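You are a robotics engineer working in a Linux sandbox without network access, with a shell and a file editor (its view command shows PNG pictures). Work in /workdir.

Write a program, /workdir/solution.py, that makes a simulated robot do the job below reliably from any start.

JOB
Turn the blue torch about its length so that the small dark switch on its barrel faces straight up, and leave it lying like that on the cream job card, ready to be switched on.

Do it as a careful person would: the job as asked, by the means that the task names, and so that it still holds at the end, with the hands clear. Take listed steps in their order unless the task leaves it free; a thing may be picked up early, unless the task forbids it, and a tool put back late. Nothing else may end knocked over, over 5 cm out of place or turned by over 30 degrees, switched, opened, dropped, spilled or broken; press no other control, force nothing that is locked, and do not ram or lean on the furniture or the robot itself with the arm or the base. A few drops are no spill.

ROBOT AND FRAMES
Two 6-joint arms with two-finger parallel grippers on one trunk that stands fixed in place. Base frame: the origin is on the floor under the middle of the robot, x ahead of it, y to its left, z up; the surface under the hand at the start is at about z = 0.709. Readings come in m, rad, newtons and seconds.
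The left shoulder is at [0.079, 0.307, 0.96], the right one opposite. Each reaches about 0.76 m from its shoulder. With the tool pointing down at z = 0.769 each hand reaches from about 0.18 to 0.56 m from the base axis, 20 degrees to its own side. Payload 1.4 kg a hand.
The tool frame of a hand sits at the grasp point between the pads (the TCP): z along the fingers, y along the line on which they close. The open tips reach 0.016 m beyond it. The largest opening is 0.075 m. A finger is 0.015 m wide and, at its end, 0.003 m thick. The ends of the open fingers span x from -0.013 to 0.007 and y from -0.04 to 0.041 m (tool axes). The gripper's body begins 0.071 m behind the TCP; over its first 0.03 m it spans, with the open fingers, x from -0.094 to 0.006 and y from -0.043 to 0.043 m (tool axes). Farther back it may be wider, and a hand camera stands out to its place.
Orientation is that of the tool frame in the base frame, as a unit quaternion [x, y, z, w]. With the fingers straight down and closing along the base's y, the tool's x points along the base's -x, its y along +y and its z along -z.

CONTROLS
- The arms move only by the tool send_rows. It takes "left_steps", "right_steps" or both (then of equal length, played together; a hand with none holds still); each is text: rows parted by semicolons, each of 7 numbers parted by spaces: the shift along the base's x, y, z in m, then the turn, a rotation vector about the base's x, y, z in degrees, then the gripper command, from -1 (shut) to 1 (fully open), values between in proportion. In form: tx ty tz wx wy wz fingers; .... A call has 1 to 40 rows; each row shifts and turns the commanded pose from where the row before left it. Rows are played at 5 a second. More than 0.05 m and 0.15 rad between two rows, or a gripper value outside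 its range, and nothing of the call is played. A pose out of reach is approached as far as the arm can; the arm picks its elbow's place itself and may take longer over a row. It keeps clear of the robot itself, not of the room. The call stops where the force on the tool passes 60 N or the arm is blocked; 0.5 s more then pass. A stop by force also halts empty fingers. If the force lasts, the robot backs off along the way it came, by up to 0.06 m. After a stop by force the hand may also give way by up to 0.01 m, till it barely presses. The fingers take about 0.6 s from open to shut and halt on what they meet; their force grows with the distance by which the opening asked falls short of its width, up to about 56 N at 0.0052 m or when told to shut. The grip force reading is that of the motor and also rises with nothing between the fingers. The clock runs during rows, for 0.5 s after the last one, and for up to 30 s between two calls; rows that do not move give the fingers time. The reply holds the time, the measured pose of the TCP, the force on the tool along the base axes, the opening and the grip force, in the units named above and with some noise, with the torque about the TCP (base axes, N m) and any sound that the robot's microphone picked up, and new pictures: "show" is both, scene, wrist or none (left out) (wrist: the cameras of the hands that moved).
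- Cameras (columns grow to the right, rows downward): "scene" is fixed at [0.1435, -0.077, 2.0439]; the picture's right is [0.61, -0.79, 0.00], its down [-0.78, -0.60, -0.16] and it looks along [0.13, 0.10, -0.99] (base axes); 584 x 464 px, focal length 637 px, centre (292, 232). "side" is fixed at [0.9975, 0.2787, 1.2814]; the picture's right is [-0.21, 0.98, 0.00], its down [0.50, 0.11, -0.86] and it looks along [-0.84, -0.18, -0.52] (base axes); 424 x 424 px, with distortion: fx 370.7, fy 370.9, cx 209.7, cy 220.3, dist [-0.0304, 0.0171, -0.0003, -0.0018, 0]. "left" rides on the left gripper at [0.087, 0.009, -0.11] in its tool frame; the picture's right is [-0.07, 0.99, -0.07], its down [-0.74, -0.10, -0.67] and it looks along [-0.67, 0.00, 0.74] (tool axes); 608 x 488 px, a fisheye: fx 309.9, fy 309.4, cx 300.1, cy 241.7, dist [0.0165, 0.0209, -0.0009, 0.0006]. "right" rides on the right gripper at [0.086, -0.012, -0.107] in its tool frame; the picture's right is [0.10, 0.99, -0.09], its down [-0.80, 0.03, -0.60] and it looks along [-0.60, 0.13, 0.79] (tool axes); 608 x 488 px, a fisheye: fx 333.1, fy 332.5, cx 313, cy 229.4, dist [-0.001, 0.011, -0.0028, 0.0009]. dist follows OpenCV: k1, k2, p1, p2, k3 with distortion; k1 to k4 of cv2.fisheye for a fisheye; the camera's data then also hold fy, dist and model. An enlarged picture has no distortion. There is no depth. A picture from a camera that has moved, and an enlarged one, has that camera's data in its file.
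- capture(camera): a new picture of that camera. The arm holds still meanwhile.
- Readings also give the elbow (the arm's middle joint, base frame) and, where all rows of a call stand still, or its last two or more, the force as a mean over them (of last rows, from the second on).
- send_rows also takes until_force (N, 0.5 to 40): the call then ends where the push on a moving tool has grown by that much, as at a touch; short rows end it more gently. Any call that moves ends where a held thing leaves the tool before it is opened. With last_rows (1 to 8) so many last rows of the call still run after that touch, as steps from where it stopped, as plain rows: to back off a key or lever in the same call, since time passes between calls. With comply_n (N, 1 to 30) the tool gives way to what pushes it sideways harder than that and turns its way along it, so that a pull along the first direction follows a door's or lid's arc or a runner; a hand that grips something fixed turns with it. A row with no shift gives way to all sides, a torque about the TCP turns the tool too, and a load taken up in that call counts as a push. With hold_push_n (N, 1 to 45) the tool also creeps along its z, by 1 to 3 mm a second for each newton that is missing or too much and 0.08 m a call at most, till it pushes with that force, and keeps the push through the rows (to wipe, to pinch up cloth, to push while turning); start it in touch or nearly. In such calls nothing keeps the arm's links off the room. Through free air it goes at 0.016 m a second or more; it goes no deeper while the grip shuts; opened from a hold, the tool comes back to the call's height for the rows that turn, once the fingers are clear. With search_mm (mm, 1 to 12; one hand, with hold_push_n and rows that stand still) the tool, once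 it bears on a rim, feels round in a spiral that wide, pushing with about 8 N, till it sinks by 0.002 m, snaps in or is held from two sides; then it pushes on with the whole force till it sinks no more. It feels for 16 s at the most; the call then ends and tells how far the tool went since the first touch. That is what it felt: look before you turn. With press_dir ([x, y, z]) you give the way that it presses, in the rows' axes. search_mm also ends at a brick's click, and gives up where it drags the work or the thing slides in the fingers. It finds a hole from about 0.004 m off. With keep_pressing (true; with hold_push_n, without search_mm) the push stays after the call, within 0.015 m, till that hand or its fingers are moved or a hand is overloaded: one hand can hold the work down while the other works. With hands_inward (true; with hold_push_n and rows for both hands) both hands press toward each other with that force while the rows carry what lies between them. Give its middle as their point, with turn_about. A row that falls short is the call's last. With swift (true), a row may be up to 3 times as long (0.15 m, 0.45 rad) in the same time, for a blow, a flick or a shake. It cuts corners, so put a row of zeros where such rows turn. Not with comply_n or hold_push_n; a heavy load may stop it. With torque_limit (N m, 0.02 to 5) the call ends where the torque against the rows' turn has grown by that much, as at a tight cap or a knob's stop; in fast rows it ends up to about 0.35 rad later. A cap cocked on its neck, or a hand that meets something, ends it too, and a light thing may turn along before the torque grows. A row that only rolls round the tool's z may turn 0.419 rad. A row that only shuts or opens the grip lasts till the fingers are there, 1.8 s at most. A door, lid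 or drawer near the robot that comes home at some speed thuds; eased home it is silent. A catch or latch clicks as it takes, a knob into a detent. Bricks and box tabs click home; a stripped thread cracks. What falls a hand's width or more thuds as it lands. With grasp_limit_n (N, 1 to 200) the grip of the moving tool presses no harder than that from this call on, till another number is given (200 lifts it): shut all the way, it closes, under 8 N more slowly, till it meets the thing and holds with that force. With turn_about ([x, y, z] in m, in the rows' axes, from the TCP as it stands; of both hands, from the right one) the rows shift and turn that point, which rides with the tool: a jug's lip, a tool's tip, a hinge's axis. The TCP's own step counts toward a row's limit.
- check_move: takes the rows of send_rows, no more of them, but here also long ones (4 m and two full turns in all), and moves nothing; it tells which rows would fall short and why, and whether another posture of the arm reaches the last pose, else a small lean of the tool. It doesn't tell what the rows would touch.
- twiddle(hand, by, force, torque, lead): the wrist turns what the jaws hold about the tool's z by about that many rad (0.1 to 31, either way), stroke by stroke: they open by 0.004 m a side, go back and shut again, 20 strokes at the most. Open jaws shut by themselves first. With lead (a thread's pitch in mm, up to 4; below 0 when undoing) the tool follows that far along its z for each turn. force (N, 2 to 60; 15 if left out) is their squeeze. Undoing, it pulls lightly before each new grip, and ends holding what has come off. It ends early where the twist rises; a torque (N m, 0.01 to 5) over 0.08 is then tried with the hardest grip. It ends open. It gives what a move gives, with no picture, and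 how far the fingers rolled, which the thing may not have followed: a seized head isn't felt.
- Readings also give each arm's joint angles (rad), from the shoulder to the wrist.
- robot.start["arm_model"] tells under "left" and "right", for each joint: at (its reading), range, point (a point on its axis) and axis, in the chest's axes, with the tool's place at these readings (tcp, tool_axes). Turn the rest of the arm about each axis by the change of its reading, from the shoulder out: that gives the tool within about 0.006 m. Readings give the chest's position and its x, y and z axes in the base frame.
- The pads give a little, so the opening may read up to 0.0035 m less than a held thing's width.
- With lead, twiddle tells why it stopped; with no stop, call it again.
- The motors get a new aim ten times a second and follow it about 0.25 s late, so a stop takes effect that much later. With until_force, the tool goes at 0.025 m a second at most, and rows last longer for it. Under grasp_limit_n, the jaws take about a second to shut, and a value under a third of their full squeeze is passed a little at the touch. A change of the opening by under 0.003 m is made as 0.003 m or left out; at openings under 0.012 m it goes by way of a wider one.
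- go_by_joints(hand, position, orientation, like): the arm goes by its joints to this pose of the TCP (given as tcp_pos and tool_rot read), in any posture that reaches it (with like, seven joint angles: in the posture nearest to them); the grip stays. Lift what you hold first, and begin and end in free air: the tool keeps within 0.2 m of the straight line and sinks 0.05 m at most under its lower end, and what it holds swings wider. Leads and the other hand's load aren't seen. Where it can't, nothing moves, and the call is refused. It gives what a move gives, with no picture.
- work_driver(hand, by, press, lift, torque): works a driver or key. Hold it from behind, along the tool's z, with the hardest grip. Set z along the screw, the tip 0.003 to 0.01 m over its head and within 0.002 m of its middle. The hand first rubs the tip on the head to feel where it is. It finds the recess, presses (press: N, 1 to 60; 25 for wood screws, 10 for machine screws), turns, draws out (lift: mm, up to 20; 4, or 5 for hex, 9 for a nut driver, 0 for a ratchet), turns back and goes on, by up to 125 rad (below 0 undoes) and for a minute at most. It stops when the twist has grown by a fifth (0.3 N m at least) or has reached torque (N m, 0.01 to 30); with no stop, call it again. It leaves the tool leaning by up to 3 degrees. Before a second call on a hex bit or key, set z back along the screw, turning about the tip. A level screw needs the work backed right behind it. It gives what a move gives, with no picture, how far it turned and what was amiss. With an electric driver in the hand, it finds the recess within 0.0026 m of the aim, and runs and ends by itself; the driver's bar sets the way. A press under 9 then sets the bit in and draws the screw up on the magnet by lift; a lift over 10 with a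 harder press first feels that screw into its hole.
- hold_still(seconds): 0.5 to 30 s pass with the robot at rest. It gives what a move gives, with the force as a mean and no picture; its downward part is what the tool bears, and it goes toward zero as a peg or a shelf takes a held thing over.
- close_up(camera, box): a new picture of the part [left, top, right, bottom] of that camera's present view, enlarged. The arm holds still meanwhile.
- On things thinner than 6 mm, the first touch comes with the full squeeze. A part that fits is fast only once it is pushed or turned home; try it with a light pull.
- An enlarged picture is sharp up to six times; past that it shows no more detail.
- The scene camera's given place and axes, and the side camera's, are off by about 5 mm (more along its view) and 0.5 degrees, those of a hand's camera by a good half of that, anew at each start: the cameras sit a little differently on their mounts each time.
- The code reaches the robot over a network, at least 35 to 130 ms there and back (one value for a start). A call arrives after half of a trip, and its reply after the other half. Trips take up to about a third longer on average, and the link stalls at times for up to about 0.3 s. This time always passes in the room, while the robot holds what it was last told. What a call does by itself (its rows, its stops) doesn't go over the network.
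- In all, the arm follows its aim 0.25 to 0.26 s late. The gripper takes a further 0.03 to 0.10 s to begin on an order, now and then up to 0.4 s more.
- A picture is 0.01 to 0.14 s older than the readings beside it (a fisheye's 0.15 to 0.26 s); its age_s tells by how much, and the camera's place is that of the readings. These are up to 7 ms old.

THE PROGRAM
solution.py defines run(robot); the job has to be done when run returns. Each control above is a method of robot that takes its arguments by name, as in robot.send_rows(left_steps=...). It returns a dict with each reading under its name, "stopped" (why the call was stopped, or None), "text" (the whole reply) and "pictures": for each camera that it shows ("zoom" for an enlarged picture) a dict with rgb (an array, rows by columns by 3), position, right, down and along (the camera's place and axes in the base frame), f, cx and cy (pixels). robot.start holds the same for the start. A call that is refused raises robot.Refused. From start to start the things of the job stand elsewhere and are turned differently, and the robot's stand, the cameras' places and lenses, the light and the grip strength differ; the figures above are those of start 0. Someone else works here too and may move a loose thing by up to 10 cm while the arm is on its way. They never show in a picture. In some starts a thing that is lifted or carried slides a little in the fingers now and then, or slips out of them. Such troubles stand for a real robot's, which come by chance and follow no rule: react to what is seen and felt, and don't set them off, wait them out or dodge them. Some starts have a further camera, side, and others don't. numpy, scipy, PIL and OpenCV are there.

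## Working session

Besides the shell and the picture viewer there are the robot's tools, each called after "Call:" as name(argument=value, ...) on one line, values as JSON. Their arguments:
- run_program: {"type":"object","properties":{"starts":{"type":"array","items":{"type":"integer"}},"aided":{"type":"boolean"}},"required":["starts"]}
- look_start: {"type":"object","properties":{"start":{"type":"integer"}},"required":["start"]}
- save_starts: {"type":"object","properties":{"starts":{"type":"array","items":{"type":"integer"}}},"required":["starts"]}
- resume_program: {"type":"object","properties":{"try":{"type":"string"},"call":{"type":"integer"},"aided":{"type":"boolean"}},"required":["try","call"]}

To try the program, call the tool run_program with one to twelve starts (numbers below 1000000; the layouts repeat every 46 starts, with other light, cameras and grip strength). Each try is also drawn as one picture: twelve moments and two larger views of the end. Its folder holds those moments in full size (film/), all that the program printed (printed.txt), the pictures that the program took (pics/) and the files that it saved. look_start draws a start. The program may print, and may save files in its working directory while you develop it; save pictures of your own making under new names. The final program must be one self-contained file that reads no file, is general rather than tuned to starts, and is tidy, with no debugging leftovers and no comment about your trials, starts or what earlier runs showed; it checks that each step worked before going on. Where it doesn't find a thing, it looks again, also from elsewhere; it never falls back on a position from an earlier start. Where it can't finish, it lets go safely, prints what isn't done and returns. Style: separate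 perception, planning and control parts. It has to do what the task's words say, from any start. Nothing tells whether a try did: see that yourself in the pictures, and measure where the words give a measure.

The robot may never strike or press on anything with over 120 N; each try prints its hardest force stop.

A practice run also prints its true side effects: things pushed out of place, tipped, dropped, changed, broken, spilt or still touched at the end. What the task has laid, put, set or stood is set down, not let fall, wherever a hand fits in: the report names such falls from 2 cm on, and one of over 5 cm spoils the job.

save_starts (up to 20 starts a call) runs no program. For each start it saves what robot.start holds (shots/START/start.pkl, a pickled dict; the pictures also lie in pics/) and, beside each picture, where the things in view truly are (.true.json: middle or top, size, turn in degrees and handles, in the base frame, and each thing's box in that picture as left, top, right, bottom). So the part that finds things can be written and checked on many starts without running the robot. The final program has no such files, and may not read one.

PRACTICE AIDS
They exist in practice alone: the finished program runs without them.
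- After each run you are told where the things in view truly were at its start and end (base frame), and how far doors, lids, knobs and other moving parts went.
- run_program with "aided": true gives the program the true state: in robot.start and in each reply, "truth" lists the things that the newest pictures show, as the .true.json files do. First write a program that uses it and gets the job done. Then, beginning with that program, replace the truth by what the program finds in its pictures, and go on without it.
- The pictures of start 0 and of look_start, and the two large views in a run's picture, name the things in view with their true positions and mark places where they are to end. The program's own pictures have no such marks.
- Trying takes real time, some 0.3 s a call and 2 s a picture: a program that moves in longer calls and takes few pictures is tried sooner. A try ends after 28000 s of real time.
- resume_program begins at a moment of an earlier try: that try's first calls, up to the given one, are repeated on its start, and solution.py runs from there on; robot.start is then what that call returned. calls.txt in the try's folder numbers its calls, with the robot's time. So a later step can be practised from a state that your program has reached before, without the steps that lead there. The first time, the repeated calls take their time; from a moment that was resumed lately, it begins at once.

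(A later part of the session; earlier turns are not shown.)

```bash
cd /workdir && ls runs/041_start87/pics/*.png | sed 's/.*\///' | tr '\n' ' '; sed -n 736,1641p solution.py
```

```text
000_left.png 000_right.png 000_scene.png 000_side.png 004_scene.png 005_side.png 008_right.png 010_right.png 013_right.png 015_right.png 018_right.png 021_right.png 026_left.png 029_left.png 032_left.png 033_scene.png 036_left.png 039_left.png 041_left.png 044_left.png 047_scene.png 051_left.png 054_left.png 077_left.png 091_left.png 094_left.png 113_left.png 117_left.png 122_left.png 143_left.png 144_scene.png 151_left.png 173_left.png 175_left.png 181_left.png 184_left.png 190_left.png 194_scene.png 198_right.png 204_right.png 233_right.png 255_right.png 276_right.png 278_right.png 280_right.png 282_right.png 284_right.png 286_right.png 288_right.png 290_right.png 292_right.png 298_right.png 300_scene.png 305_scene.png 308_right.png 313_right.png 346_right.png 352_right.png 366_right.png 368_right.png 373_right.png 377_scene.png # ======================================================================
# Planning
# ======================================================================

# The torch rests on one of ten flats, and the switch sits over the edge between two of them. With the switch
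# straight up the torch stands on an edge, and it stays there only if it is chocked: its heel, the lowest point of
# the head, stands on the bench hard by the card, and the head leans a little on the card's edge.
FLAT = 36 * DEG
BEST_REST = -FLAT / 2
HEEL = np.array([-0.26, 0, -0.132])
CHOCK_LEANS = np.array([-0.7, 3.1]) * DEG
CHOCK_TAIL_LIFT = 0.7 * DEG
CHOCK_CROSSINGS = np.array([20, 28, 36, 43]) * DEG
MOST_CHOCKS = 30
MOST_RESTS = 14
MOST_CARD_DRIFT = np.array([0.033, 20 * DEG])
MOST_LEAN = 27 * DEG
CARRY_HEIGHT = RIM_HEIGHT + 0.013
TURN_HEIGHT = 0.02

# Balls that cover the hand above its fingers, in the tool frame: (x, y, z, radius). The first is the camera.
HAND_BALLS = np.array([
    (0.09, 0, -0.125, 0.02), (0.04, 0, -0.13, 0.012), (-0.044, 0, -0.165, 0.055), (-0.044, 0, -0.24, 0.045),
    (-0.09, 0.04, -0.08, 0.02), (-0.09, -0.04, -0.08, 0.02), (-0.005, 0.04, -0.08, 0.018),
    (-0.005, -0.04, -0.08, 0.018), (-0.04, 0, -0.04, 0.02)])
WRIST, WRIST_RADIUS = HAND_BALLS[2:3, :3], HAND_BALLS[2, 3]
WRIST_MOTOR_OFFSET = 0.07
SPINE = np.outer(np.array([0.08, 0.24, 0.5, 0.97]) - 0.5, X)
OPEN_TIPS = np.array([(0, 0.04, TIP_REACH), (0, -0.04, TIP_REACH)])


@dataclass(frozen=True)
class Part:
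    """Where to hold the torch. Station and radius are in torch lengths; depths are of the fingertips past its axis."""
    station: float
    radius: float
    depth: float
    least_depth: float


WAIST = Part(0.46, 0.092, 0.0105, 0.003)
TAIL = Part(SWITCH_SPAN[1] + 0.1, 0.092, 0.0105, 0.003)
HEAD = Part(0.17, 0.132, 0.009, -0.005)


@dataclass
class Placement:
    """pose is the torch's. A chock names the card's edge and the way, 1 or -1, that the torch rolls to lean on it."""
    pose: np.ndarray
    cost: float
    edge: int
    way: int


@dataclass
class Grasp:
    """pose is the hand's, in the torch's level frame; onward is the best placement that the grasp allows."""
    part: Part
    lean: float
    depth: float
    pose: np.ndarray
    cost: float
    onward: Placement


class History:
    """What has been tried so far, and how far that has pushed the card (x, y, yaw)."""

    def __init__(self):
        self.failed_grasps, self.chocks = Counter(), Counter()
        self.card_drift = np.zeros(3)
        self.rests_in_a_row = 0
        self.chock_leans = dict.fromkeys((1, -1), CHOCK_LEANS.mean())

    def note_topple(self, chock, roll):
        """Lean less after a chocked torch has toppled onto the card, and more after it has toppled away."""
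        change = (-0.4 if roll * chock.way > 0 else 0.7) * DEG
        for way, share in ((chock.way, 1), (-chock.way, 0.5)):
            self.chock_leans[way] = np.clip(self.chock_leans[way] + share * change, *CHOCK_LEANS)

    @property
    def laid_down(self):
        return self.rests_in_a_row + self.chocks.total() > 0

    @property
    def spent(self):
        """How much of the allowance for attempts and for pushing the card is used up."""
        drift = np.array([norm(self.card_drift[:2]), abs(self.card_drift[2])]) / MOST_CARD_DRIFT
        return max(self.chocks.total() / MOST_CHOCKS, self.rests_in_a_row / MOST_RESTS, *drift)


def hinge(shortfall):
    return np.maximum(shortfall, 0)


def roll_of(pose):
    return np.arctan2(pose[..., 2, 1], pose[..., 2, 2])


def nearest_rest(roll):
    return BEST_REST + np.round((roll - BEST_REST) / FLAT) * FLAT


def grid(*choices):
    return [column.ravel() for column in np.meshgrid(*choices, indexing="ij")]


def line(start, end, stride):
    """Poses at most stride metres and 3 * stride rad apart on the straight way to end, without start."""
    rotation = Rotation.from_matrix(end[:3, :3] @ start[:3, :3].T).as_rotvec()
    stretch = end[:3, 3] - start[:3, 3]
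    share = np.linspace(0, 1, int(max(norm(stretch), norm(rotation) / 3) / stride) + 2)[1:]
    poses = turn(unit(rotation), share * norm(rotation)) @ start
    poses[:, :3, 3] = start[:3, 3] + np.outer(share, stretch)
    return poses


def upward(pose):
    """The way up in the plane of a hand's fingers."""
    across = pose[..., :3, 1]
    return unit(Z - across * across[..., 2:])


def raised(pose, height):
    return shift(*np.moveaxis(upward(pose) * height, -1, 0)) @ pose


def hover(pose):
    """Where the hand's camera sees the whole torch that the hand holds at pose."""
    return raised(pose, 0.055) @ shift(z=-0.025)


class Planner:
    """Chooses poses for one arm. Poses are true ones; joint angles are as the arm reads them."""

    def __init__(self, arm, survey, history):
        self.arm, self.survey, self.history = arm, survey, history
        self.sign = SIDES[arm.side]
        self.obstacles, self.shunned_poses = None, []
        self.random = np.random.default_rng(0)

    def joints_for(self, pose):
        return self.arm.solve(pose) - self.survey.joint_offsets(self.arm.side)

    def pose_at(self, joints):
        return self.arm.pose(joints + self.survey.joint_offsets(self.arm.side))

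    def slack(self, pose):
        joints = self.arm.solve(pose)
        return np.minimum(self.arm.slack(joints - self.survey.joint_offsets(self.arm.side)),
                          self.arm.slack(joints) + 0.15)

    def room(self, pose):
        """Least distance of the hand from the bench and the robot itself."""
        centres = apply(pose, HAND_BALLS[:, :3])
        x, y, z = np.moveaxis(centres, -1, 0)
        base = self.arm.points[0]
        beam = np.maximum(x - base[0] - 0.095, z - self.arm.points[1, 2] + 0.095)
        shoulder = np.hypot(x - base[0], y - base[1]) - 0.07
        return (np.min([z - self.survey.bench, beam, shoulder, x - base[0]], axis=0) - HAND_BALLS[:, 3]).min(-1)

    def clearance(self, pose):
        """Least distance of the hand from what may stand on the bench."""
        return (self.obstacles.distance(apply(pose, HAND_BALLS[:, :3])) - HAND_BALLS[:, 3]).min(-1)

    def wrist_clearance(self, pose):
        """The same for the wrist and its motor, which sticks out on the side away from the shoulder."""
        wrist = apply(pose, WRIST)[..., 0, :]
        outward = unit(np.cross(pose[..., :3, 2], np.cross(Z, wrist - self.arm.points[0])))
        return self.obstacles.distance(np.array([wrist, wrist + WRIST_MOTOR_OFFSET * outward])).min(0) - WRIST_RADIUS

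    def passable(self, way):
        """Whether the arm can follow these poses without swinging its wrist into anything."""
        gaps = self.wrist_clearance(way)
        return self.slack(way).min() > -0.02 and gaps.min() > min(gaps[0], gaps[-1], 0.01) - 0.003

    def free_air(self, pose):
        """Least distance of hand and open fingers from anything, wherever on the bench the torch may lie."""
        tips = apply(pose, OPEN_TIPS)
        under_tips = np.minimum(self.obstacles.distance(tips), tips[..., 2] - self.survey.bench - 0.06)
        return np.min([self.room(pose), self.clearance(pose), self.wrist_clearance(pose), under_tips.min(-1)], axis=0)

    def effort(self, pose):
        """Cost of working at a pose and above it; infinite where the arm can't."""
        slack = np.min([self.slack(stop) for stop in (pose, hover(pose), shift(z=CARRY_HEIGHT) @ pose)], axis=0)
        room = np.minimum(self.room(pose), self.room(hover(pose)))
        cost = 6 * hinge(0.25 - slack) + 120 * hinge(0.015 - self.clearance(pose)) + 100 * hinge(0.025 - room)
        cost += 800 * hinge(0.02 - self.wrist_clearance(pose))
        for shunned in self.shunned_poses:
            cost += 800 * hinge(0.035 - norm(apply(pose - shunned, WRIST)))[..., 0]
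        return np.where((slack > 0.015) & (room > 0.006), cost, np.inf)

    def route(self, start, end):
        """Joint waypoints on a short curve to end that keeps clear of things."""
        if self.obstacles is None:
            return [end]
        bulges = self.random.normal(size=(200, 6)) * np.outer(np.linspace(0, 1, 200), [0.1, 0.4, 0.4, 0.4, 0.1, 0])
        share = np.linspace(0, 1, 25)[:, None, None]
        joints = start + share * (end - start) + 4 * share * (1 - share) * bulges
        danger = 300 * hinge(0.045 - self.free_air(self.pose_at(joints))) + 100 * hinge(0.03 - self.arm.slack(joints))
        costs = (norm(np.diff(joints, axis=0)) * (1 + danger[1:] ** 2)).sum(0)
        return joints[1:, costs.argmin()]

    def reach(self, pose):
        return norm((pose[:3, 3] - self.arm.points[0])[:2])

    def _inward(self, pose):
        return unit((self.arm.points[0] - pose[:3, 3]) * [1, 1, 0])

    def way_down(self, pose):
        """The direction in which to aim the soft arm so that it presses straight down when it meets the bench."""
        return unit(np.clip(2.5 * self.reach(pose) - 0.5, 0, 0.9) * self._inward(pose) - Z)

    def way_up(self, pose):
        """Poses that take the fingers off the torch, drawn back toward the shoulder where the arm is too short."""
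        pulls = shift(*np.outer(self._inward(pose), np.arange(0, 0.04, 0.004)))
        options = pulls @ np.array([raised(pose, 0.03), hover(pose)])[:, None]
        return options[[0, 1], np.minimum(self.slack(options), 0).argmax(1)]

    def _about_base(self, radius, bearing, height, pitch, lean=0.0, spin=0.0):
        base = shift(*self.arm.points[0, :2]) @ turn(Z, bearing) @ shift(radius, 0, height)
        return base @ turn(Y, -pitch) @ turn(X, lean) @ turn(Z, spin) @ FINGERS_DOWN

    def lookouts(self):
        """High postures near the shoulder from which the hand's camera sweeps the bench; the first is for parking."""
        radius, bearing, rise, pitch = np.transpose([
            (0.21, 23, 0.04, 0), (0.3, -25, 0.1, 30), (0.25, -35, 0.06, 8), (0.26, -65, 0.08, 15)])
        height = self.arm.points[1, 2] + rise
        return self.arm.solve(self._about_base(radius, self.sign * bearing * DEG, height, pitch * DEG))

    def viewpoint(self, card, torch, earlier, least_height):
        """Joint angles, unlike the earlier ones, at which the hand's camera sees the card and if it can the torch."""
        toward = angle_about(Z, X, card.centre - self.arm.points[0])
        low = [0.2, toward - 0.6, self.survey.bench + least_height, -0.2, -0.55, -1.5]
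        high = [0.6, toward + 0.6, self.survey.bench + 0.32, 1.0, 0.55, 1.5]
        poses = self._about_base(*self.random.uniform(low, high, (20000, 6)).T)
        outward = self.sign * poses[:, 1, 3]
        safe = (self.slack(poses) > 0.12) & (self.free_air(poses) > 0.04) & (outward > -0.12) & (outward < 0.38)
        poses = np.concatenate([poses[safe], self.pose_at(self.lookouts())])
        joints = self.joints_for(poses)
        novelty = np.min([norm(joints - other) for other in earlier], axis=0)
        framing = 12 * np.minimum(self._view_margin(poses, card.landmarks()), least_height)
        framing += 0.5 * (self._view_margin(poses, torch.landmarks()) > 0.12)
        return joints[np.argmax(np.minimum(novelty, 1.5) + framing - 4 * norm(poses[:, :3, 3] - card.centre))]

    @staticmethod
    def _view_margin(poses, points):
        """Least angle by which points stay inside the hand camera's picture and clear of the gripper."""
        x, y, z = np.moveaxis(unit(apply(np.linalg.inv(poses), points) - HAND_BALLS[0, :3]), -1, 0)
        down, aside = np.arctan2(-x, z), abs(np.arcsin(y))
        past_gripper = np.maximum(0.6 - down, aside - 0.75 * down + 0.1)
        return np.min([down + 0.02, 0.8 - aside, past_gripper], axis=0).min(-1)

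    def lies_open(self, torch, card):
        """Whether no tray's wall can be in the fingers' way."""
        barrel = torch.axis_points([WAIST.station, TAIL.station])
        return card.margin(barrel).min() > 0 or self.obstacles.free_radius(barrel).min() > 0.04

    def grasps(self, torch, card):
        """Grasps from which the torch can be put down again, best first.

        Leaning by half a flat at taking and the other way at putting down rolls the torch on by one flat.
        Beside a wall only upright fingers fit round the barrel, and only leaning ones get at the head.
        """
        torch = replace(torch, roll=nearest_rest(torch.roll))
        if self.lies_open(torch, card):
            barrel_costs, head_costs = (0, 0.3), (14, 14)
        else:
            barrel_costs, head_costs = (0, 22), (26, 14)
        flip, pitch = grid([0, np.pi], np.arange(-10, 56, 4) * DEG)
        grasps = []
        for lean in (0, -FLAT / 2, FLAT / 2):
            switch_at_finger = abs(np.cos(torch.roll - lean)) < np.sin(42 * DEG)
            for part, part_costs in ((TAIL if switch_at_finger else WAIST, barrel_costs), (HEAD, head_costs)):
                depth = part.depth - 0.01 * abs(lean)
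                poses = (shift((part.station - 0.5) * torch.length) @ turn(X, lean) @ turn(Z, flip) @ turn(Y, -pitch)
                         @ FINGERS_DOWN @ shift(z=depth / np.cos(pitch) - TIP_REACH))
                costs = self.effort(torch.level_pose() @ poses) + flip / 2 + abs(pitch - 18 * DEG)
                costs += part_costs[lean != 0] + 5 * self.history.failed_grasps[part, lean]
                for pose, cost in zip(poses[np.isfinite(costs)], costs[np.isfinite(costs)]):
                    for onward in self.placements(turn(X, -torch.roll) @ pose, torch, card, 1):
                        grasps.append(Grasp(part, lean, depth, pose, cost + onward.cost, onward))
        return sorted(grasps, key=lambda grasp: grasp.cost)

    def placements(self, hold, torch, card, count):
        """So many of the best ways to put the torch down. hold is the hand's pose in the torch's frame."""
        upright = -angle_about(X, Z, -hold[:3, 2])
        options = [self._rests(upright, torch, card)]
        if abs(upright) < MOST_LEAN and self.history.laid_down and self.history.spent < 1:
            options.append(self._chocks(upright, torch, card))
        poses, costs, kinds = map(np.concatenate, zip(*options))
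        roll = roll_of(poses)
        next_grasp = poses @ turn(X, np.copysign(FLAT / 2, roll) - roll + upright) @ hold
< truncated lines 294-607 >
...   if good < SURVEY_VIEWS / 2:
            raise Setback(f"the {hand.side} hand's camera did not see the card")
        self.calibrated.add(hand.side)
        if len(self.calibrated) == 1:
            self.adopt_survey()
        else:
            self.look_again()

    def adopt_survey(self):
        self.card = self.survey.thing("card")
        self.note_torch(self.survey.thing("torch"), self.survey.views_of("torch"))
        self.map_obstacles()

    def map_obstacles(self):
        self.overview.pose = self.survey.camera_pose(self.overview)
        obstacles = Obstacles(self.overview, self.card, self.torch)
        for hand in self.hands.values():
            hand.planner.obstacles = obstacles

    def note_torch(self, torch, views):
        """Take a new torch pose. A switch that doesn't show is where it was reckoned to be, or else underneath."""
        evidence = sum(switch_evidence(view, torch) for view in views)
        roll = switch_roll(evidence)
        self.switch_seen = roll is not None
        if roll is None:
            roll = self.torch.roll if self.torch else nearest_rest(np.angle(evidence @ np.exp(1j * ROLLS)))
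            if np.interp(wrap(roll), ROLLS, evidence) < -0.3:
                roll = BEST_REST + np.copysign(4 * FLAT, wrap(roll - BEST_REST))
        self.torch = replace(torch, roll=wrap(roll))

    def spot_torch(self, view):
        """Find the lying torch in a view; tells whether it was there."""
        torch = track_torch(view, self.torch) if view.camera in self.calibrated else None
        torch = torch or find_torch(view, self.survey.bench, self.survey.length)
        if torch:
            eye = view.pose[:3, 3]
            lowest = self.survey.bench + RESTING_HEIGHT * torch.length
            height = np.clip(torch.centre[2], lowest - 0.003, lowest + RIM_HEIGHT)
            centre = eye + (torch.centre - eye) * (height - eye[2]) / (torch.centre[2] - eye[2])
            self.note_torch(torch, [view])
            self.torch = replace(self.torch, centre=centre)
        return torch is not None

    def spot_card(self, view):
        """Find the card in a view; tells whether it was there. Small shifts count as the robot's own doing."""
        corners, whole = find_card(view, self.survey.bench, self.card.size, 0.08)
        found = corners is not None and norm(corners.mean(0) - self.card.centre) < 0.25
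        found = found and (whole or view.camera in self.fixed_cameras)
        if found and self.card.margin(corners).min() < -0.012:
            card = replace(Card.between(corners), size=self.card.size)
        elif (card := track_card(view, self.card)) and view.camera not in self.calibrated:
            return True
        if card:
            move = np.append((card.centre - self.card.centre)[:2], wrap(2 * (card.yaw - self.card.yaw)) / 2)
            self.history.card_drift += move * (norm(move[:2]) < 0.025)
            self.card = replace(card, yaw=self.card.yaw + move[2])
        return found or card is not None

    def watch_load(self, hold):
        """Look whether the torch has slid in the fingers or the card has moved; gives the hold as it is now."""
        self.torch = reckoned = Torch.at(self.hand.pose @ np.linalg.inv(hold), self.torch.length)
        self.check_grip()
        view = self.view(self.hand.side)
        end_on = abs(unit(view.pose[:3, 3] - reckoned.centre) @ reckoned.pose()[:3, 0]) > np.cos(15 * DEG)
        if not end_on and (torch := track_torch(view, reckoned, 0.7)):
            self.note_torch(torch, [view])
        if not self.spot_card(view):
            any(self.spot_card(self.view(camera)) for camera in self.fixed_cameras)
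        return hold if self.torch.is_near(reckoned, 0.007) else np.linalg.solve(self.torch.pose(), self.hand.pose)

    def on_card(self):
        return self.history.laid_down and self.card.margin(self.torch.axis_points([0.45, 0.7])).min() > 0

    def switch_up(self):
        return abs(self.torch.roll) < ROLL_TOLERANCE

    def at_best_rest(self):
        centred = self.on_card() and self.card.margin(self.torch.axis_points([0.3])).min() > 0.015
        return centred and abs(self.torch.roll - BEST_REST) < ROLL_TOLERANCE

    # ---- handling

    def use(self, hand):
        if hand is not self.hand:
            self.park()
            self.hand = hand
        if hand.side not in self.calibrated:
            self.calibrate(hand)

    def choose_hand(self):
        """Use the hand with the best grasp. Hands that will work at the card are calibrated while it is bare."""
        def cost(hand):
            grasps = hand.planner.grasps(self.torch, self.card)
            if not grasps:
                return 1000 + hand.planner.reach(self.torch.pose())
            if hand.side in self.calibrated:
                return grasps[0].cost + self.handicaps[hand.side] + (hand is not self.hand)
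            return grasps[0].cost + (100 if self.on_card() else 4)

        if not self.calibrated:
            nearest, other = sorted(self.hands.values(), key=lambda hand: hand.planner.reach(self.card.pose()))
            self.use(nearest)
            if nearest.planner.reach(self.card.pose()) < CRAMPED_REACH:
                self.use(other)
        while (hand := min(self.hands.values(), key=cost)).side not in self.calibrated:
            self.use(hand)
        self.use(hand)

    def choose_grasp(self):
        """The best grasp that passes the robot's own check. Better ones that fail it count against the hand."""
        grasps = self.hand.planner.grasps(self.torch, self.card)
        for grasp in grasps:
            pose = self.torch.level_pose() @ grasp.pose
            if self.hand.can_reach([hover(pose), pose]):
                self.handicaps[self.hand.side] = grasp.cost - grasps[0].cost
                return grasp
        self.handicaps[self.hand.side] += 200
        raise Setback("no grasp on the torch is within reach")

    def choose_placement(self, hold, height):
        for placement in self.hand.planner.placements(hold, self.torch, self.card, 60):
            way = line(self.torch.pose(), shift(z=height) @ placement.pose, 0.03) @ hold
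            if self.hand.planner.passable(way) and self.hand.can_reach([*way, placement.pose @ hold]):
                return placement, way
        raise Setback("no place for the torch is within reach")

    def hover_over_torch(self):
        """Gives a grasp once the hand, from just above it, sees the torch lie as the grasp assumes."""
        for _ in range(4):
            grasp, expected = self.choose_grasp(), self.torch
            pose = expected.level_pose() @ grasp.pose
            self.hand.travel(self.hand.planner.joints_for(hover(pose)))
            if not self.spot_torch(self.view(self.hand.side)):
                self.hand.planner.shunned_poses.append(pose)
                break
            if self.torch.is_near(expected, 0.012):
                return grasp
        raise Setback("the torch was not seen where it had been")

    def pick(self):
        """Gives the hand's pose in the frame of the torch that it now holds."""
        hand, grasp, failures = self.hand, self.hover_over_torch(), self.history.failed_grasps
        kind, diameter = (grasp.part, grasp.lean), 2 * grasp.part.radius * self.torch.length
        roomy = hand.planner.lies_open(self.torch, self.card)
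        hand.open_to(diameter + (0.012 if roomy and failures[kind] % 2 == 0 else 0.003))
        clear = grasp.depth + diameter / 2
        hand.settle(raised(self.torch.level_pose() @ grasp.pose, clear + 0.012), (0.004, 0.002, 0.004))
        expected = self.torch
        if not self.spot_torch(self.view(hand.side)) or norm(self.torch.centre - expected.centre) > 0.01:
            raise Setback("the torch is not under the fingers")

        aside = 0.0025 * (0, 1, -1)[failures[kind] % 3]
        pose = raised(self.torch.level_pose() @ grasp.pose @ shift(y=aside), hand.standoff)
        failures[kind] += 1
        hand.settle(raised(pose, clear + 0.002), (0.004, 0.0008, 0.004))
        left = hand.creep(pose, -upward(pose))
        if roomy and left < grasp.depth:
            hand.back_off(left)
        if grasp.depth - left < grasp.part.least_depth:
            raise Setback("the fingers did not get down round the torch")
        hand.shut()
        if not 0.85 < hand.width / diameter < 1.05:
            self.unclasp()
            raise Setback("the fingers did not close on the torch")
        failures[kind] -= 1
        pitch = RESTING_PITCH if self.on_card() else self.torch.pitch
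        self.torch = replace(self.torch, pitch=pitch, roll=nearest_rest(self.torch.roll))
        return np.linalg.solve(self.torch.pose(), hand.pose)

    def holding(self):
        return self.hand.opening == 0 and self.hand.width > 0.1 * self.torch.length

    def check_grip(self):
        if not self.holding():
            raise Setback("the torch has left the fingers")

    def slide_card_back(self):
        """Undo some of the card's drift by sliding the gripped torch, and the card under it, the other way."""
        drift, yaw = self.history.card_drift[:2], self.history.card_drift[2]
        twist = turn(Z, -np.clip(yaw, -CARD_TWIST, CARD_TWIST), self.hand.pose[:3, 3])
        end = shift(*-CARD_SLIDE * unit(drift)) @ twist @ self.hand.pose
        if norm(drift) > CARD_SLIDE and np.isfinite(self.hand.planner.effort(end)):
            self.hand.drag(self.hand.pose, end, np.zeros(3))
            self.hand.relax()

    def carry(self, hold):
        """Bring the torch over its placement; gives the placement and the hold."""
        hand, height = self.hand, CARRY_HEIGHT
        if self.on_card():
            height = TURN_HEIGHT
            self.slide_card_back()
        level = self.survey.bench + RESTING_HEIGHT * self.torch.length + height
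        lifted = shift(z=np.clip(level - self.torch.centre[2], 0.01, height)) @ hand.pose
        if self.on_card():
            hand.lift_off()
        hand.settle(lifted, 0.003)
        hold = self.watch_load(hold)
        for _ in range(4):
            placement, way = self.choose_placement(hold, height)
            card, carried = self.card, hold
            for pose in way:
                hand.glide(pose)
                self.check_grip()
            hold = self.watch_load(hold)
            if norm(self.card.landmarks() - card.landmarks()).max() < 0.008 and abs(hold - carried).max() < 0.1:
                return replace(placement, pose=self.card.pose() @ np.linalg.solve(card.pose(), placement.pose)), hold
        return placement, hold

    def lay(self, placement, hold):
        self.history.rests_in_a_row += 1
        above = shift(z=0.007) @ placement.pose @ hold
        down = self.hand.planner.way_down(above)
        if self.hand.creep(above, -Z) < 0.002 and self.hand.creep(shift(*0.04 * down) @ above, down) < 0.002:
            raise Setback("the torch did not come down on the card")

    def chock(self, placement, hold, level):
        """Stand the torch's heel on the bench beside the card and slide it on till the card is seen to give way."""
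        hand, heel, inward = self.hand, HEEL[None] * self.torch.length, self.card.inward(placement.edge)
        at_edge, margins = shift(z=level - self.survey.bench) @ placement.pose @ hold, []

        def card_gives_way():
            if (at_edge - hand.pose)[:3, 3] @ inward < CHOCK_WATCH:
                if card := track_card(self.view(hand.side), self.card):
                    margins.extend(card.margin(apply(placement.pose, heel)))
            return len(margins) > 1 and margins[0] - margins[-1] > CARD_GIVE

        self.history.chocks[hand.side, placement.edge] += 1
        self.history.rests_in_a_row = 0
        start, end = shift(*np.outer(inward, CHOCK_STROKE)) @ at_edge
        hand.glide(shift(z=TURN_HEIGHT) @ start)
        hand.creep(shift(z=0.001) @ start, -Z)
        hand.drag(start, end, apply(np.linalg.inv(hold), heel)[0], card_gives_way)

    def put_down(self, hold):
        level = self.torch.centre[2] - RESTING_HEIGHT * self.torch.length
        placement, hold = self.carry(hold)
        if placement.edge:
            self.chock(placement, hold, min(level, self.survey.bench + 0.008))
        else:
            self.lay(placement, hold)
        self.torch = Torch.at(self.hand.pose @ np.linalg.inv(hold), self.torch.length)
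        self.unclasp()
        self.withdraw()
        view = self.view(self.hand.side)
        if not all([self.spot_card(view), self.spot_torch(view)]):
            raise Setback("the torch was not seen lying on the card")
        if placement.edge and not self.switch_up():
            self.history.note_topple(placement, self.torch.roll)

    def unclasp(self):
        self.hand.relax()
        self.hand.open_to(self.hand.width + 0.022)

    def withdraw(self):
        """Set down what the hand still holds, and lift it clear with open fingers."""
        hand = self.hand
        if self.holding():
            down = hand.planner.way_down(hand.pose)
            hand.creep(shift(*down * (self.survey.bench - hand.pose[2, 3]) / down[2]) @ hand.pose, down)
            self.unclasp()
        if hand.opening < FULL_OPENING:
            hand.glide(*hand.planner.way_up(hand.pose))
            hand.open_to(FULL_OPENING)

    def do(self):
        """Gives None when the job is seen to be done, else what is missing."""
        look_due, setbacks = True, 0
        for count in range(MOST_ROUNDS):
            try:
                if not self.torch:
                    self.withdraw()
                    self.first_look()
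                elif look_due or count % ROUNDS_PER_OVERVIEW == 0:
                    self.withdraw()
                    if self.switch_up():
                        self.robot.hold_still(seconds=SETTLING_TIME)
                    self.look_again()
                    if self.on_card() and self.switch_seen and self.switch_up():
                        return None
                if self.on_card() and self.history.spent >= (1 if self.at_best_rest() else 1.2):
                    break
                self.choose_hand()
                self.put_down(self.pick())
                look_due, setbacks = self.switch_up() or not self.on_card(), 0
            except (Setback, self.robot.Refused) as setback:
                print(f"Setback: {setback}.")
                look_due, setbacks = True, setbacks + 1
                if setbacks >= MOST_SETBACKS_IN_A_ROW:
                    break
                if not self.history.laid_down and (not self.calibrated or setbacks % 5 == 0):
                    self.torch = None
        with suppress(Setback, self.robot.Refused):
            self.withdraw()
            self.park()
        return "the switch does not face straight up" if self.on_card() else "the torch is not lying on the card"


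def run(robot):
    problem = Job(robot).do()
    print(f"Not done: {problem}." if problem else "The torch lies on the card with its switch straight up.")
```

View /workdir/runs/041_start87/film.png

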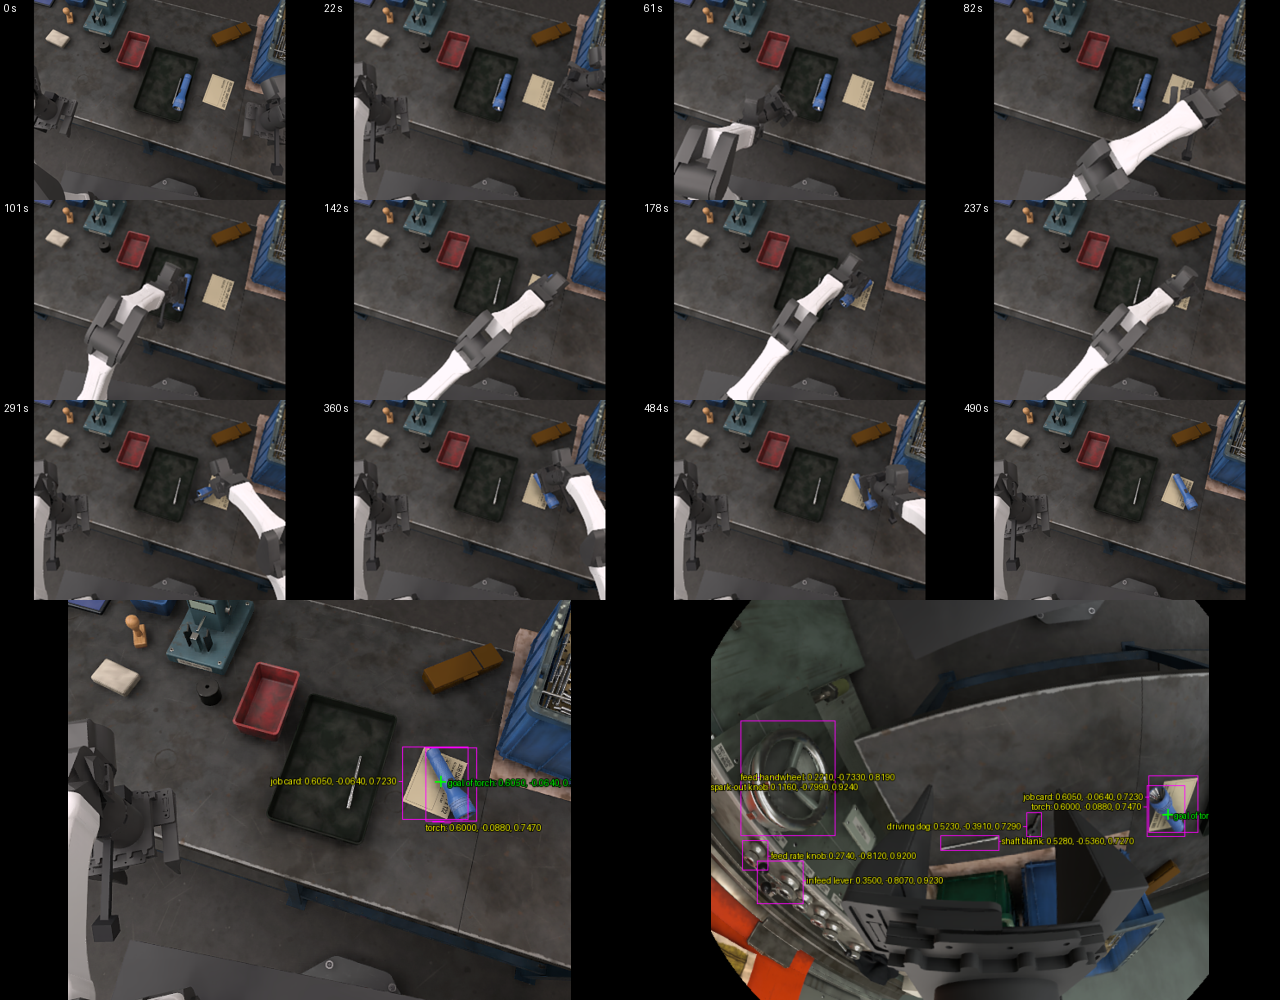

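```bash
cd /workdir && sed -n 1,180p src/p3_control.py; sed -n 1,110p src/p4_job.py; python - <<'E'
import cv2,numpy as np
d='/workdir/runs/041_start87/pics/'
names=['184_left','190_left','194_scene','292_right','298_right','300_scene','305_scene','308_right']
ims=[]
for n in names:
    im=cv2.resize(cv2.imread(d+n+'.png'),(480,384));cv2.putText(im,n,(5,20),0,.7,(0,255,255),2);ims.append(im)
cv2.imwrite('/workdir/dev/m87.png',np.vstack([np.hstack(ims[:4]),np.hstack(ims[4:])]))
E
```

```text
# ======================================================================
# Control
# ======================================================================

GRIP_FORCE = 40
JOINT_FRICTION = np.array([0.1, 0.65, 0.4, 0.2, 0.25, 0.15]) * DEG
JOINT_STIFFNESS = np.array([80, 80, 80, 10, 10, 10])
FRICTION_ONSET = 0.6 * DEG
TRIM_GAIN = 0.6
MOST_TRIM = 4 * DEG
SHOULDER = np.eye(6)[1]
LIFT_OFF = 0.006
LOAD_WEIGHT = 2
CREEP_STEP = 0.004
DRAG_STEP = 0.0015
DRAG_FORCE = 3
TOUCH_FORCE = 5


class Setback(Exception):
    """A step did not work; the job looks again and retries."""


class Hand:
    """Moves one arm.

    Its soft joints stop short of their aim. So each is aimed ahead in the way it is heading,
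    and a trim takes up what the tool still misses its goal by.
    """

    def __init__(self, robot, planner):
        self.robot, self.planner = robot, planner
        self.arm, self.side = planner.arm, planner.arm.side
        self.opening, self.heading = FULL_OPENING, np.zeros(6)
        self.standoff = 0.0
        self._read(robot.start)
        self._aim_where_it_is()

    @property
    def pose(self):
        return self.planner.pose_at(self.joints)

    @property
    def miss(self):
        return (self.planner.pose_at(self.goal) - self.pose)[:3, 3]

    def _read(self, reply):
        rotation = Rotation.from_quat(reply[f"{self.side}_tool_rot"])
        self.joints = self.arm.solve(make_pose(reply[f"{self.side}_tcp_pos"], rotation))
        self.width = reply[f"{self.side}_grip_width"]
        self.support = reply[f"{self.side}_ft_force"][2]

    def _aim_where_it_is(self):
        self.goal, self.trim = self.joints, np.zeros(6)
        self.aim = self.arm.pose(self.joints + JOINT_FRICTION * self.heading)

    def _rows(self, aims):
        aims = np.array([self.aim, *aims])
        rotations = Rotation.from_matrix(aims[:, :3, :3])
        turns = (rotations[1:] * rotations[:-1].inv()).as_rotvec(degrees=True)
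        fingers = np.full(len(turns), 2 * self.opening / FULL_OPENING - 1)
        rows = np.column_stack([np.diff(aims[:, :3, 3], axis=0), turns, fingers])
        return {f"{self.side}_steps": "; ".join(" ".join(f"{value:.6f}" for value in row) for row in rows)}

    def _send(self, aims, **options):
        for first in range(0, len(aims), 40):
            batch = aims[first:first + 40]
            reply = self.robot.send_rows(**self._rows(batch), **options)
            self._read(reply)
            self.aim = self.arm.pose(self.joints) if reply["stopped"] else batch[-1]
            if bumped := "leant on" in reply["text"]:
                self.planner.shunned_poses.append(self.pose)
            if reply["stopped"] or bumped:
                self.goal, self.trim, self.heading = self.joints, np.zeros(6), np.zeros(6)
                raise Setback(f"the {self.side} arm stopped: {reply['stopped'] or 'it touched something'}")

    def _follow(self, waypoints, pace, trim):
        """Ease through joint waypoints at about pace rad a row while the trim changes to the given one."""
        waypoints = np.vstack([self.goal, waypoints])
        distance = np.append(0, np.cumsum(abs(np.diff(waypoints, axis=0)).max(1) + 1e-6))
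        aims = [self.aim]
        for share in np.sin(np.linspace(0, np.pi / 2, int(distance[-1] / pace) + 3)[1:]) ** 2:
            joints = np.array([np.interp(share * distance[-1], distance, angles) for angles in waypoints.T])
            self.heading = np.clip(self.heading + (joints - self.goal) / FRICTION_ONSET, -1, 1)
            self.goal = joints
            ahead = JOINT_FRICTION * self.heading + self.trim + share * (trim - self.trim)
            aims.extend(line(aims[-1], self.arm.pose(np.clip(joints + ahead, *self.arm.limits.T)), 0.045))
        self.trim = trim
        self._send([*aims[1:], aims[-1]])

    def _trim_for(self, force, point):
        """The trim with which a point, given in the tool frame, exerts a force."""
        return force @ self.arm.jacobian(self.goal, point) / JOINT_STIFFNESS

    def can_reach(self, poses):
        reply = self.robot.check_move(**self._rows(self.arm.pose(self.planner.joints_for(np.array(poses)))))
        return f"{self.side} hand would fall short" not in reply

    def travel(self, joints):
        self._follow(self.planner.route(self.goal, joints), 0.085, np.zeros(6))
        miss = norm(self.miss)
        self._aim_where_it_is()
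        if miss > 0.05:
            raise Setback(f"the {self.side} arm did not get where it was sent")

    def glide(self, *poses):
        poses = np.array(poses)
        if self.planner.slack(poses).min() < min(self.planner.slack(self.pose), 0) - 0.05:
            raise Setback(f"the {self.side} arm can't follow its path")
        trim = self.trim + TRIM_GAIN * np.linalg.pinv(self.arm.jacobian(self.goal)) @ self.miss
        self._follow(self.planner.joints_for(poses), 0.04, np.clip(trim, -MOST_TRIM, MOST_TRIM))

    def settle(self, pose, tolerance):
        """Go to a pose till the miss along each of the tool's axes is within tolerance."""
        for _ in range(6):
            self.glide(pose)
            if (abs(self.miss @ pose[:3, :3]) < tolerance).all():
                return

    def creep(self, pose, direction):
        """Go to a pose along a direction in short steps; gives the distance left where something holds the hand up."""
        def left():
            return (pose - self.pose)[:3, 3] @ direction

        def strain():
            return (self.aim - self.arm.pose(self.joints + JOINT_FRICTION * self.heading))[:3, 3] @ direction

        most_strain = 0.004 + 0.03 * self.planner.reach(pose) ** 2
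        asked, strains = left(), [strain()]
        for _ in range(int(asked / CREEP_STEP) + 6):
            asked = max(asked - CREEP_STEP, 0)
            self.glide(shift(*(-asked * direction)) @ pose)
            held_up = left() - asked > 0.002 and strain() - np.median(strains) > most_strain
            if held_up or left() < 0.0015:
                break
            strains.append(strain())
        return left()

    def drag(self, start, end, point, far_enough=lambda: False):
        """Press a point of the load, given in the tool frame, on the bench and slide it along."""
        way = unit((end - start)[:3, 3])
        trim = self.trim + self._trim_for(DRAG_FORCE * (0.3 * way - Z), point)
        for pose in [start, *line(start, end, DRAG_STEP)]:
            self._follow([self.planner.joints_for(pose)], 0.04, trim)
            lag = apply(pose - self.pose, point[None])[0]
            if (end - pose)[:3, 3] @ way + lag @ way < 0 or far_enough():
                break
            error = self.planner.joints_for(shift(z=-lag[2]) @ pose) - self.joints
            trim = np.clip(trim + TRIM_GAIN * error, -2 * MOST_TRIM, 2 * MOST_TRIM)

    def lift_off(self):
        """Take the load's weight, then rise by the shoulder alone: the quicker joints would drag the load."""
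        height, step = self.pose[2, 3], LIFT_OFF / self.planner.reach(self.pose) * SHOULDER
        goal, trim = self.goal - step, self.trim + self._trim_for(LOAD_WEIGHT * Z, np.zeros(3))
        for steps in range(10):
            self._follow([goal], 0.04, trim - steps * step)
            if self.pose[2, 3] - height > 0.8 * LIFT_OFF:
                break

    def relax(self):
        """Stop pressing on whatever the hand touches."""
        self.goal, self.heading = self.joints, np.zeros(6)
        self._follow([self.goal], 0.04, np.zeros(6))

    def back_off(self, left):
        """If the fingertips bear on the bench so far short of their goal, lift them off and stay higher from now on."""
        if self.support > TOUCH_FORCE:
            self.standoff = min(self.standoff + left + 0.002, 0.004)
            self.relax()
            self.glide(raised(self.pose, 0.002))

    def open_to(self, opening):
        self.opening = min(opening, FULL_OPENING)
        self._send([self.aim] * 2)

    def shut(self):
        self.opening = 0.0
        self._send([self.aim] * 4, grasp_limit_n=GRIP_FORCE)


# ======================================================================
# The job
# ======================================================================

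SURVEY_VIEWS = 6
MOST_ROUNDS = MOST_CHOCKS + 30
MOST_SETBACKS_IN_A_ROW = 12
ROUNDS_PER_OVERVIEW = 4
CRAMPED_REACH = 0.26
CHOCK_STROKE = np.array([-0.012, 0.009])
CHOCK_WATCH = 0.0045
CARD_GIVE = 0.0012
CARD_SLIDE = 0.01
CARD_TWIST = 4 * DEG
ROLL_TOLERANCE = FLAT / 4
SETTLING_TIME = 20


class Job:
    def __init__(self, robot):
        self.robot = robot
        arms = {side: Arm(robot.start, side) for side in SIDES}
        self.survey = Survey(arms)
        self.history = History()
        self.hands = {side: Hand(robot, Planner(arm, self.survey, self.history)) for side, arm in arms.items()}
        self.fixed_cameras = [camera for camera in ("scene", "side") if camera in robot.start["pictures"]]
        self.calibrated, self.handicaps = set(), Counter()
        self.hand = self.hands["right"]
        self.torch = self.card = self.overview = None
        self.switch_seen = False

    # ---- looking

    def view(self, camera):
        picture = self.robot.capture(camera=camera)["pictures"][camera]
        view = View(camera, picture, self.hands[camera].joints if camera in SIDES else None)
        view.pose = self.survey.camera_pose(view)
        return view

    def park(self):
        for hand in self.hands.values():
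            if abs(hand.joints - hand.planner.lookouts()[0]).max() > 0.1:
                hand.travel(hand.planner.lookouts()[0])

    def look_around(self):
        """Views from the fixed cameras, then from one lookout after another."""
        self.park()
        self.overview = self.view("scene")
        yield self.overview
        yield from map(self.view, self.fixed_cameras[1:])
        for hand in sorted(self.hands.values(), key=lambda hand: hand.side not in self.calibrated):
            for lookout in hand.planner.lookouts():
                hand.travel(lookout)
                yield from map(self.view, [hand.side, "scene"])
            self.park()

    def first_look(self):
        """Find card, torch and obstacles well enough to choose an arm."""
        self.survey.start_over()
        self.calibrated.clear()
        for count, view in enumerate(self.look_around(), 1):
            self.survey.add(view)
            cameras = {seen.camera for seen in self.survey.views_of("card")}
            if count >= len(self.fixed_cameras) and len(cameras) >= 2 and self.survey.thing("torch"):
                break
        if not (self.survey.thing("card") and self.survey.thing("torch")):
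            raise Setback("torch and card were not both found")
        self.adopt_survey()
        self.park()

    def look_again(self):
        torch_seen = card_seen = self.switch_seen = False
        for view in self.look_around():
            torch_seen = self.switch_seen or self.spot_torch(view) or torch_seen
            card_seen = card_seen or self.spot_card(view)
            if torch_seen and card_seen and (self.switch_seen or not self.switch_up()):
                break
        if not (torch_seen and card_seen):
            raise Setback(f"the {'card' if torch_seen else 'torch'} is not to be seen")
        self.map_obstacles()
        self.park()

    def calibrate(self, hand):
        """Learn where this hand truly is from views of the card in several postures."""
        earlier, good = [hand.joints], 0
        while good < SURVEY_VIEWS and len(earlier) <= 2 * SURVEY_VIEWS:
            card, torch = self.survey.thing("card"), self.survey.thing("torch")
            earlier.append(hand.planner.viewpoint(card, torch, earlier, 0.11 if good else 0.16))
            hand.travel(earlier[-1])
            view = self.view(hand.side)
            useful = self.survey.add(view)
            if view in self.survey.views_of("card"):
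                good += 1
            else:
                good += useful / 2
                self.survey.add(self.view("scene"))
        if good < SURVEY_VIEWS / 2:
            raise Setback(f"the {hand.side} hand's camera did not see the card")
        self.calibrated.add(hand.side)
        if len(self.calibrated) == 1:
            self.adopt_survey()
        else:
            self.look_again()

    def adopt_survey(self):
        self.card = self.survey.thing("card")
        self.note_torch(self.survey.thing("torch"), self.survey.views_of("torch"))
        self.map_obstacles()

    def map_obstacles(self):
```

View /workdir/dev/m87.png

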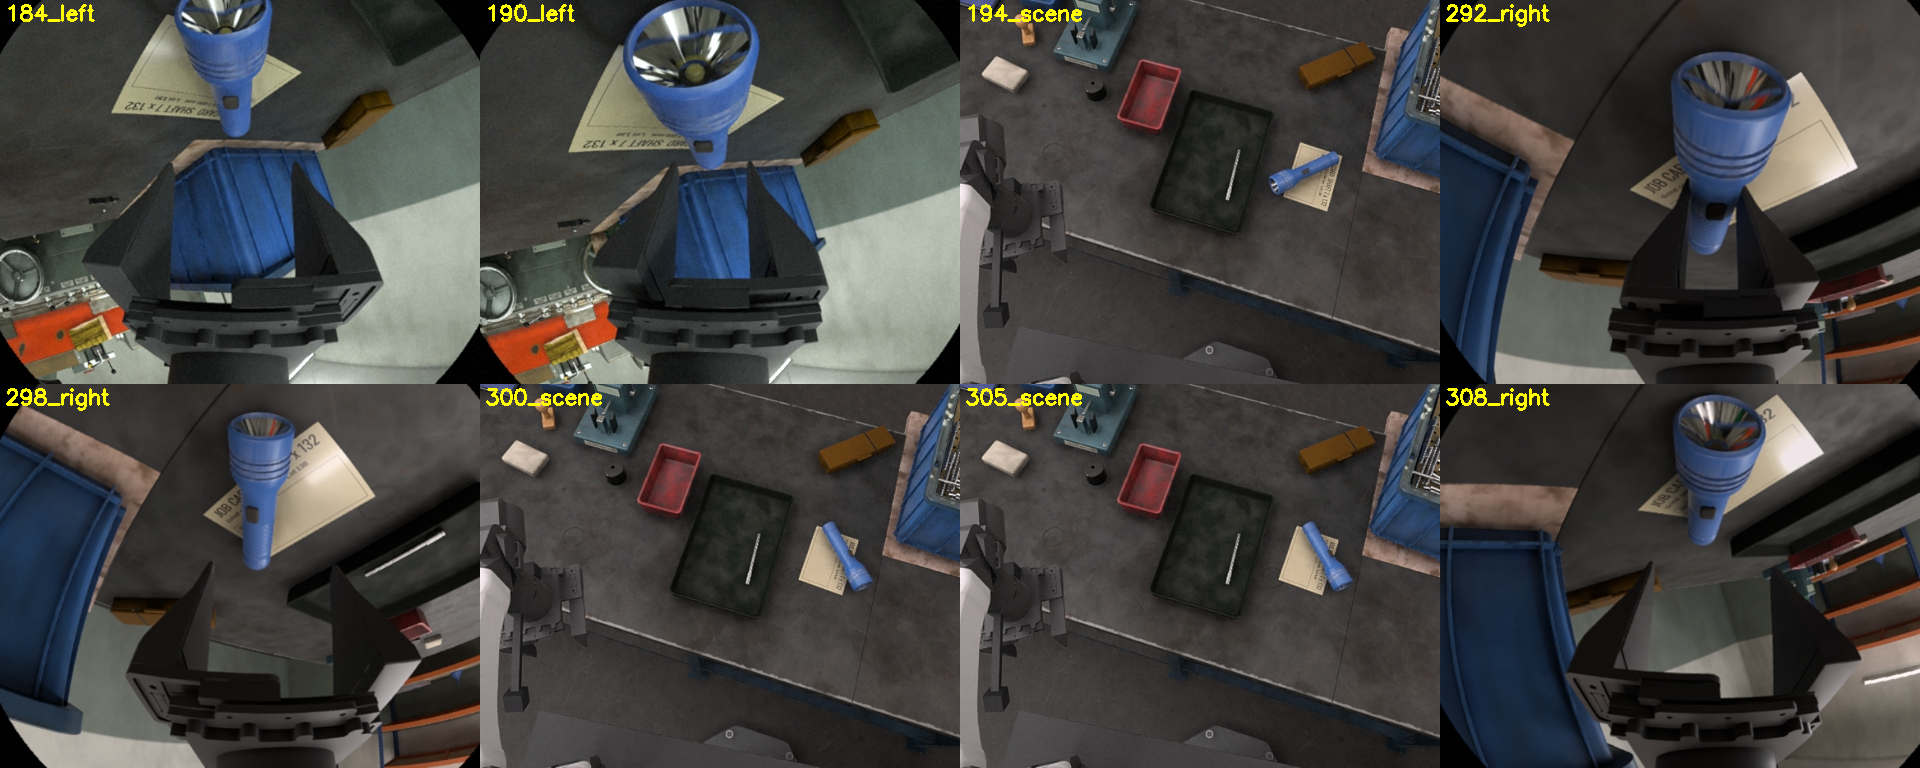

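```bash
cd /workdir && cat > solution.py <<'E'
def run(robot):
    print(robot.start["text"])
    for camera in ("scene", "side", "right"):
        robot.capture(camera=camera)
E
```

```text
(no output)
```

Call:
resume_program(try="041_start87", call=265)

```text
start 87: the program ran to its end; ended at 379 s after 3 calls; force stops 0; side effects: blue crate is still touched; picture: runs/042_start87/film.png
truly, at the start (base frame, m): torch middle [0.564, 0.089, 0.747], turned 175.0 degrees; job card middle [0.603, -0.069, 0.723], turned 168.0 degrees; shaft blank middle [0.668, -0.292, 0.89], turned 169.0 degrees; shaft blank middle [0.682, -0.281, 0.896], turned 167.0 degrees; driving dog middle [0.523, -0.391, 0.729], turned 148.0 degrees; shaft blank middle [0.681, -0.315, 0.89], turned -20.0 degrees; shaft blank middle [0.691, -0.323, 0.904], turned -12.0 degrees; shaft blank middle [0.7, -0.313, 0.901], turned -10.0 degrees; shaft blank middle [0.692, -0.352, 0.897], turned -18.0 degrees; shaft blank middle [0.725, -0.285, 0.903], turned 173.0 degrees; shaft blank middle [0.684, -0.366, 0.89], turned -22.0 degrees; shaft blank middle [0.71, -0.326, 0.896], turned -14.0 degrees; shaft blank middle [0.566, 0.111, 0.731], turned -96.0 degrees; shaft blank middle [0.708, -0.342, 0.89], turned -24.0 degrees; shaft blank middle [0.749, -0.246, 0.89], turned 77.0 degrees; shaft blank middle [0.777, -0.27, 0.896], turned 78.0 degrees
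truly, at the end (base frame, m): torch middle [0.612, -0.093, 0.746], turned -147.0 degrees; job card middle [0.602, -0.062, 0.723], turned 170.0 degrees; shaft blank middle [0.695, -0.269, 0.896], turned 164.0 degrees; shaft blank middle [0.68, -0.279, 0.89], turned 166.0 degrees; shaft blank middle [0.764, -0.237, 0.89], turned 74.0 degrees; shaft blank middle [0.737, -0.275, 0.903], turned 170.0 degrees; shaft blank middle [0.692, -0.303, 0.89], turned -23.0 degrees; shaft blank middle [0.712, -0.302, 0.901], turned -13.0 degrees; shaft blank middle [0.702, -0.311, 0.904], turned -15.0 degrees; shaft blank middle [0.72, -0.315, 0.896], turned -17.0 degrees; shaft blank middle [0.736, -0.309, 0.893], turned -23.0 degrees; shaft blank middle [0.796, -0.256, 0.89], turned 75.0 degrees; shaft blank middle [0.791, -0.262, 0.896], turned 74.0 degrees; shaft blank middle [0.701, -0.341, 0.897], turned -21.0 degrees; shaft blank middle [0.693, -0.354, 0.89], turned -25.0 degrees; shaft blank middle [0.844, -0.251, 0.89], turned 76.0 degrees
truly, parts that move: feed handwheel turns from -720 (shut) to 720 (open) degrees: 0 at the start, 0 to 0 on the way, 0 at the end; yellow gauge case lid turns from 0 (shut) to 110 (open) degrees: -0 at the start, -0 to -0 on the way, -0 at the end
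clock: 378.6
left_tcp_pos: [0.2562, 0.382, 1.0029]
left_tool_rot: [-0.199, 0.98, 0.003, 0.003]
left_ft_force: [3.5, 0.4, 1.5]
left_wrist_torque: [0.05, 0.0, -0.03]
left_grip_width: 0.0749
left_finger_force: 0.0
left_joint angles: [-0.393, -0.063, 0.0, 1.794, 1.403, 1.576, 0.007]
left_elbow: [0.0631, 0.3009, 1.223]
right_tcp_pos: [0.6267, -0.1266, 0.8509]
right_tool_rot: [-0.221, 0.862, 0.261, 0.373]
right_ft_force: [-13.7, -2.7, 9.9]
right_wrist_torque: [-0.39, -1.36, -0.9]
right_grip_width: 0.0741
right_finger_force: 0.0
right_joint angles: [0.155, 0.887, 0.0, 1.307, 0.134, 1.018, -0.103]
right_elbow: [0.2819, -0.2649, 1.1272]
right joints allow a turn about the tool's z of: [2.094, -1.92]
chest position: [-0.0004, 0.0, 0.9601]
chest axes: [[1.0, 0.0, 0.0005], [0.0, 1.0, 0.0], [-0.0005, 0.0, 1.0]]
```

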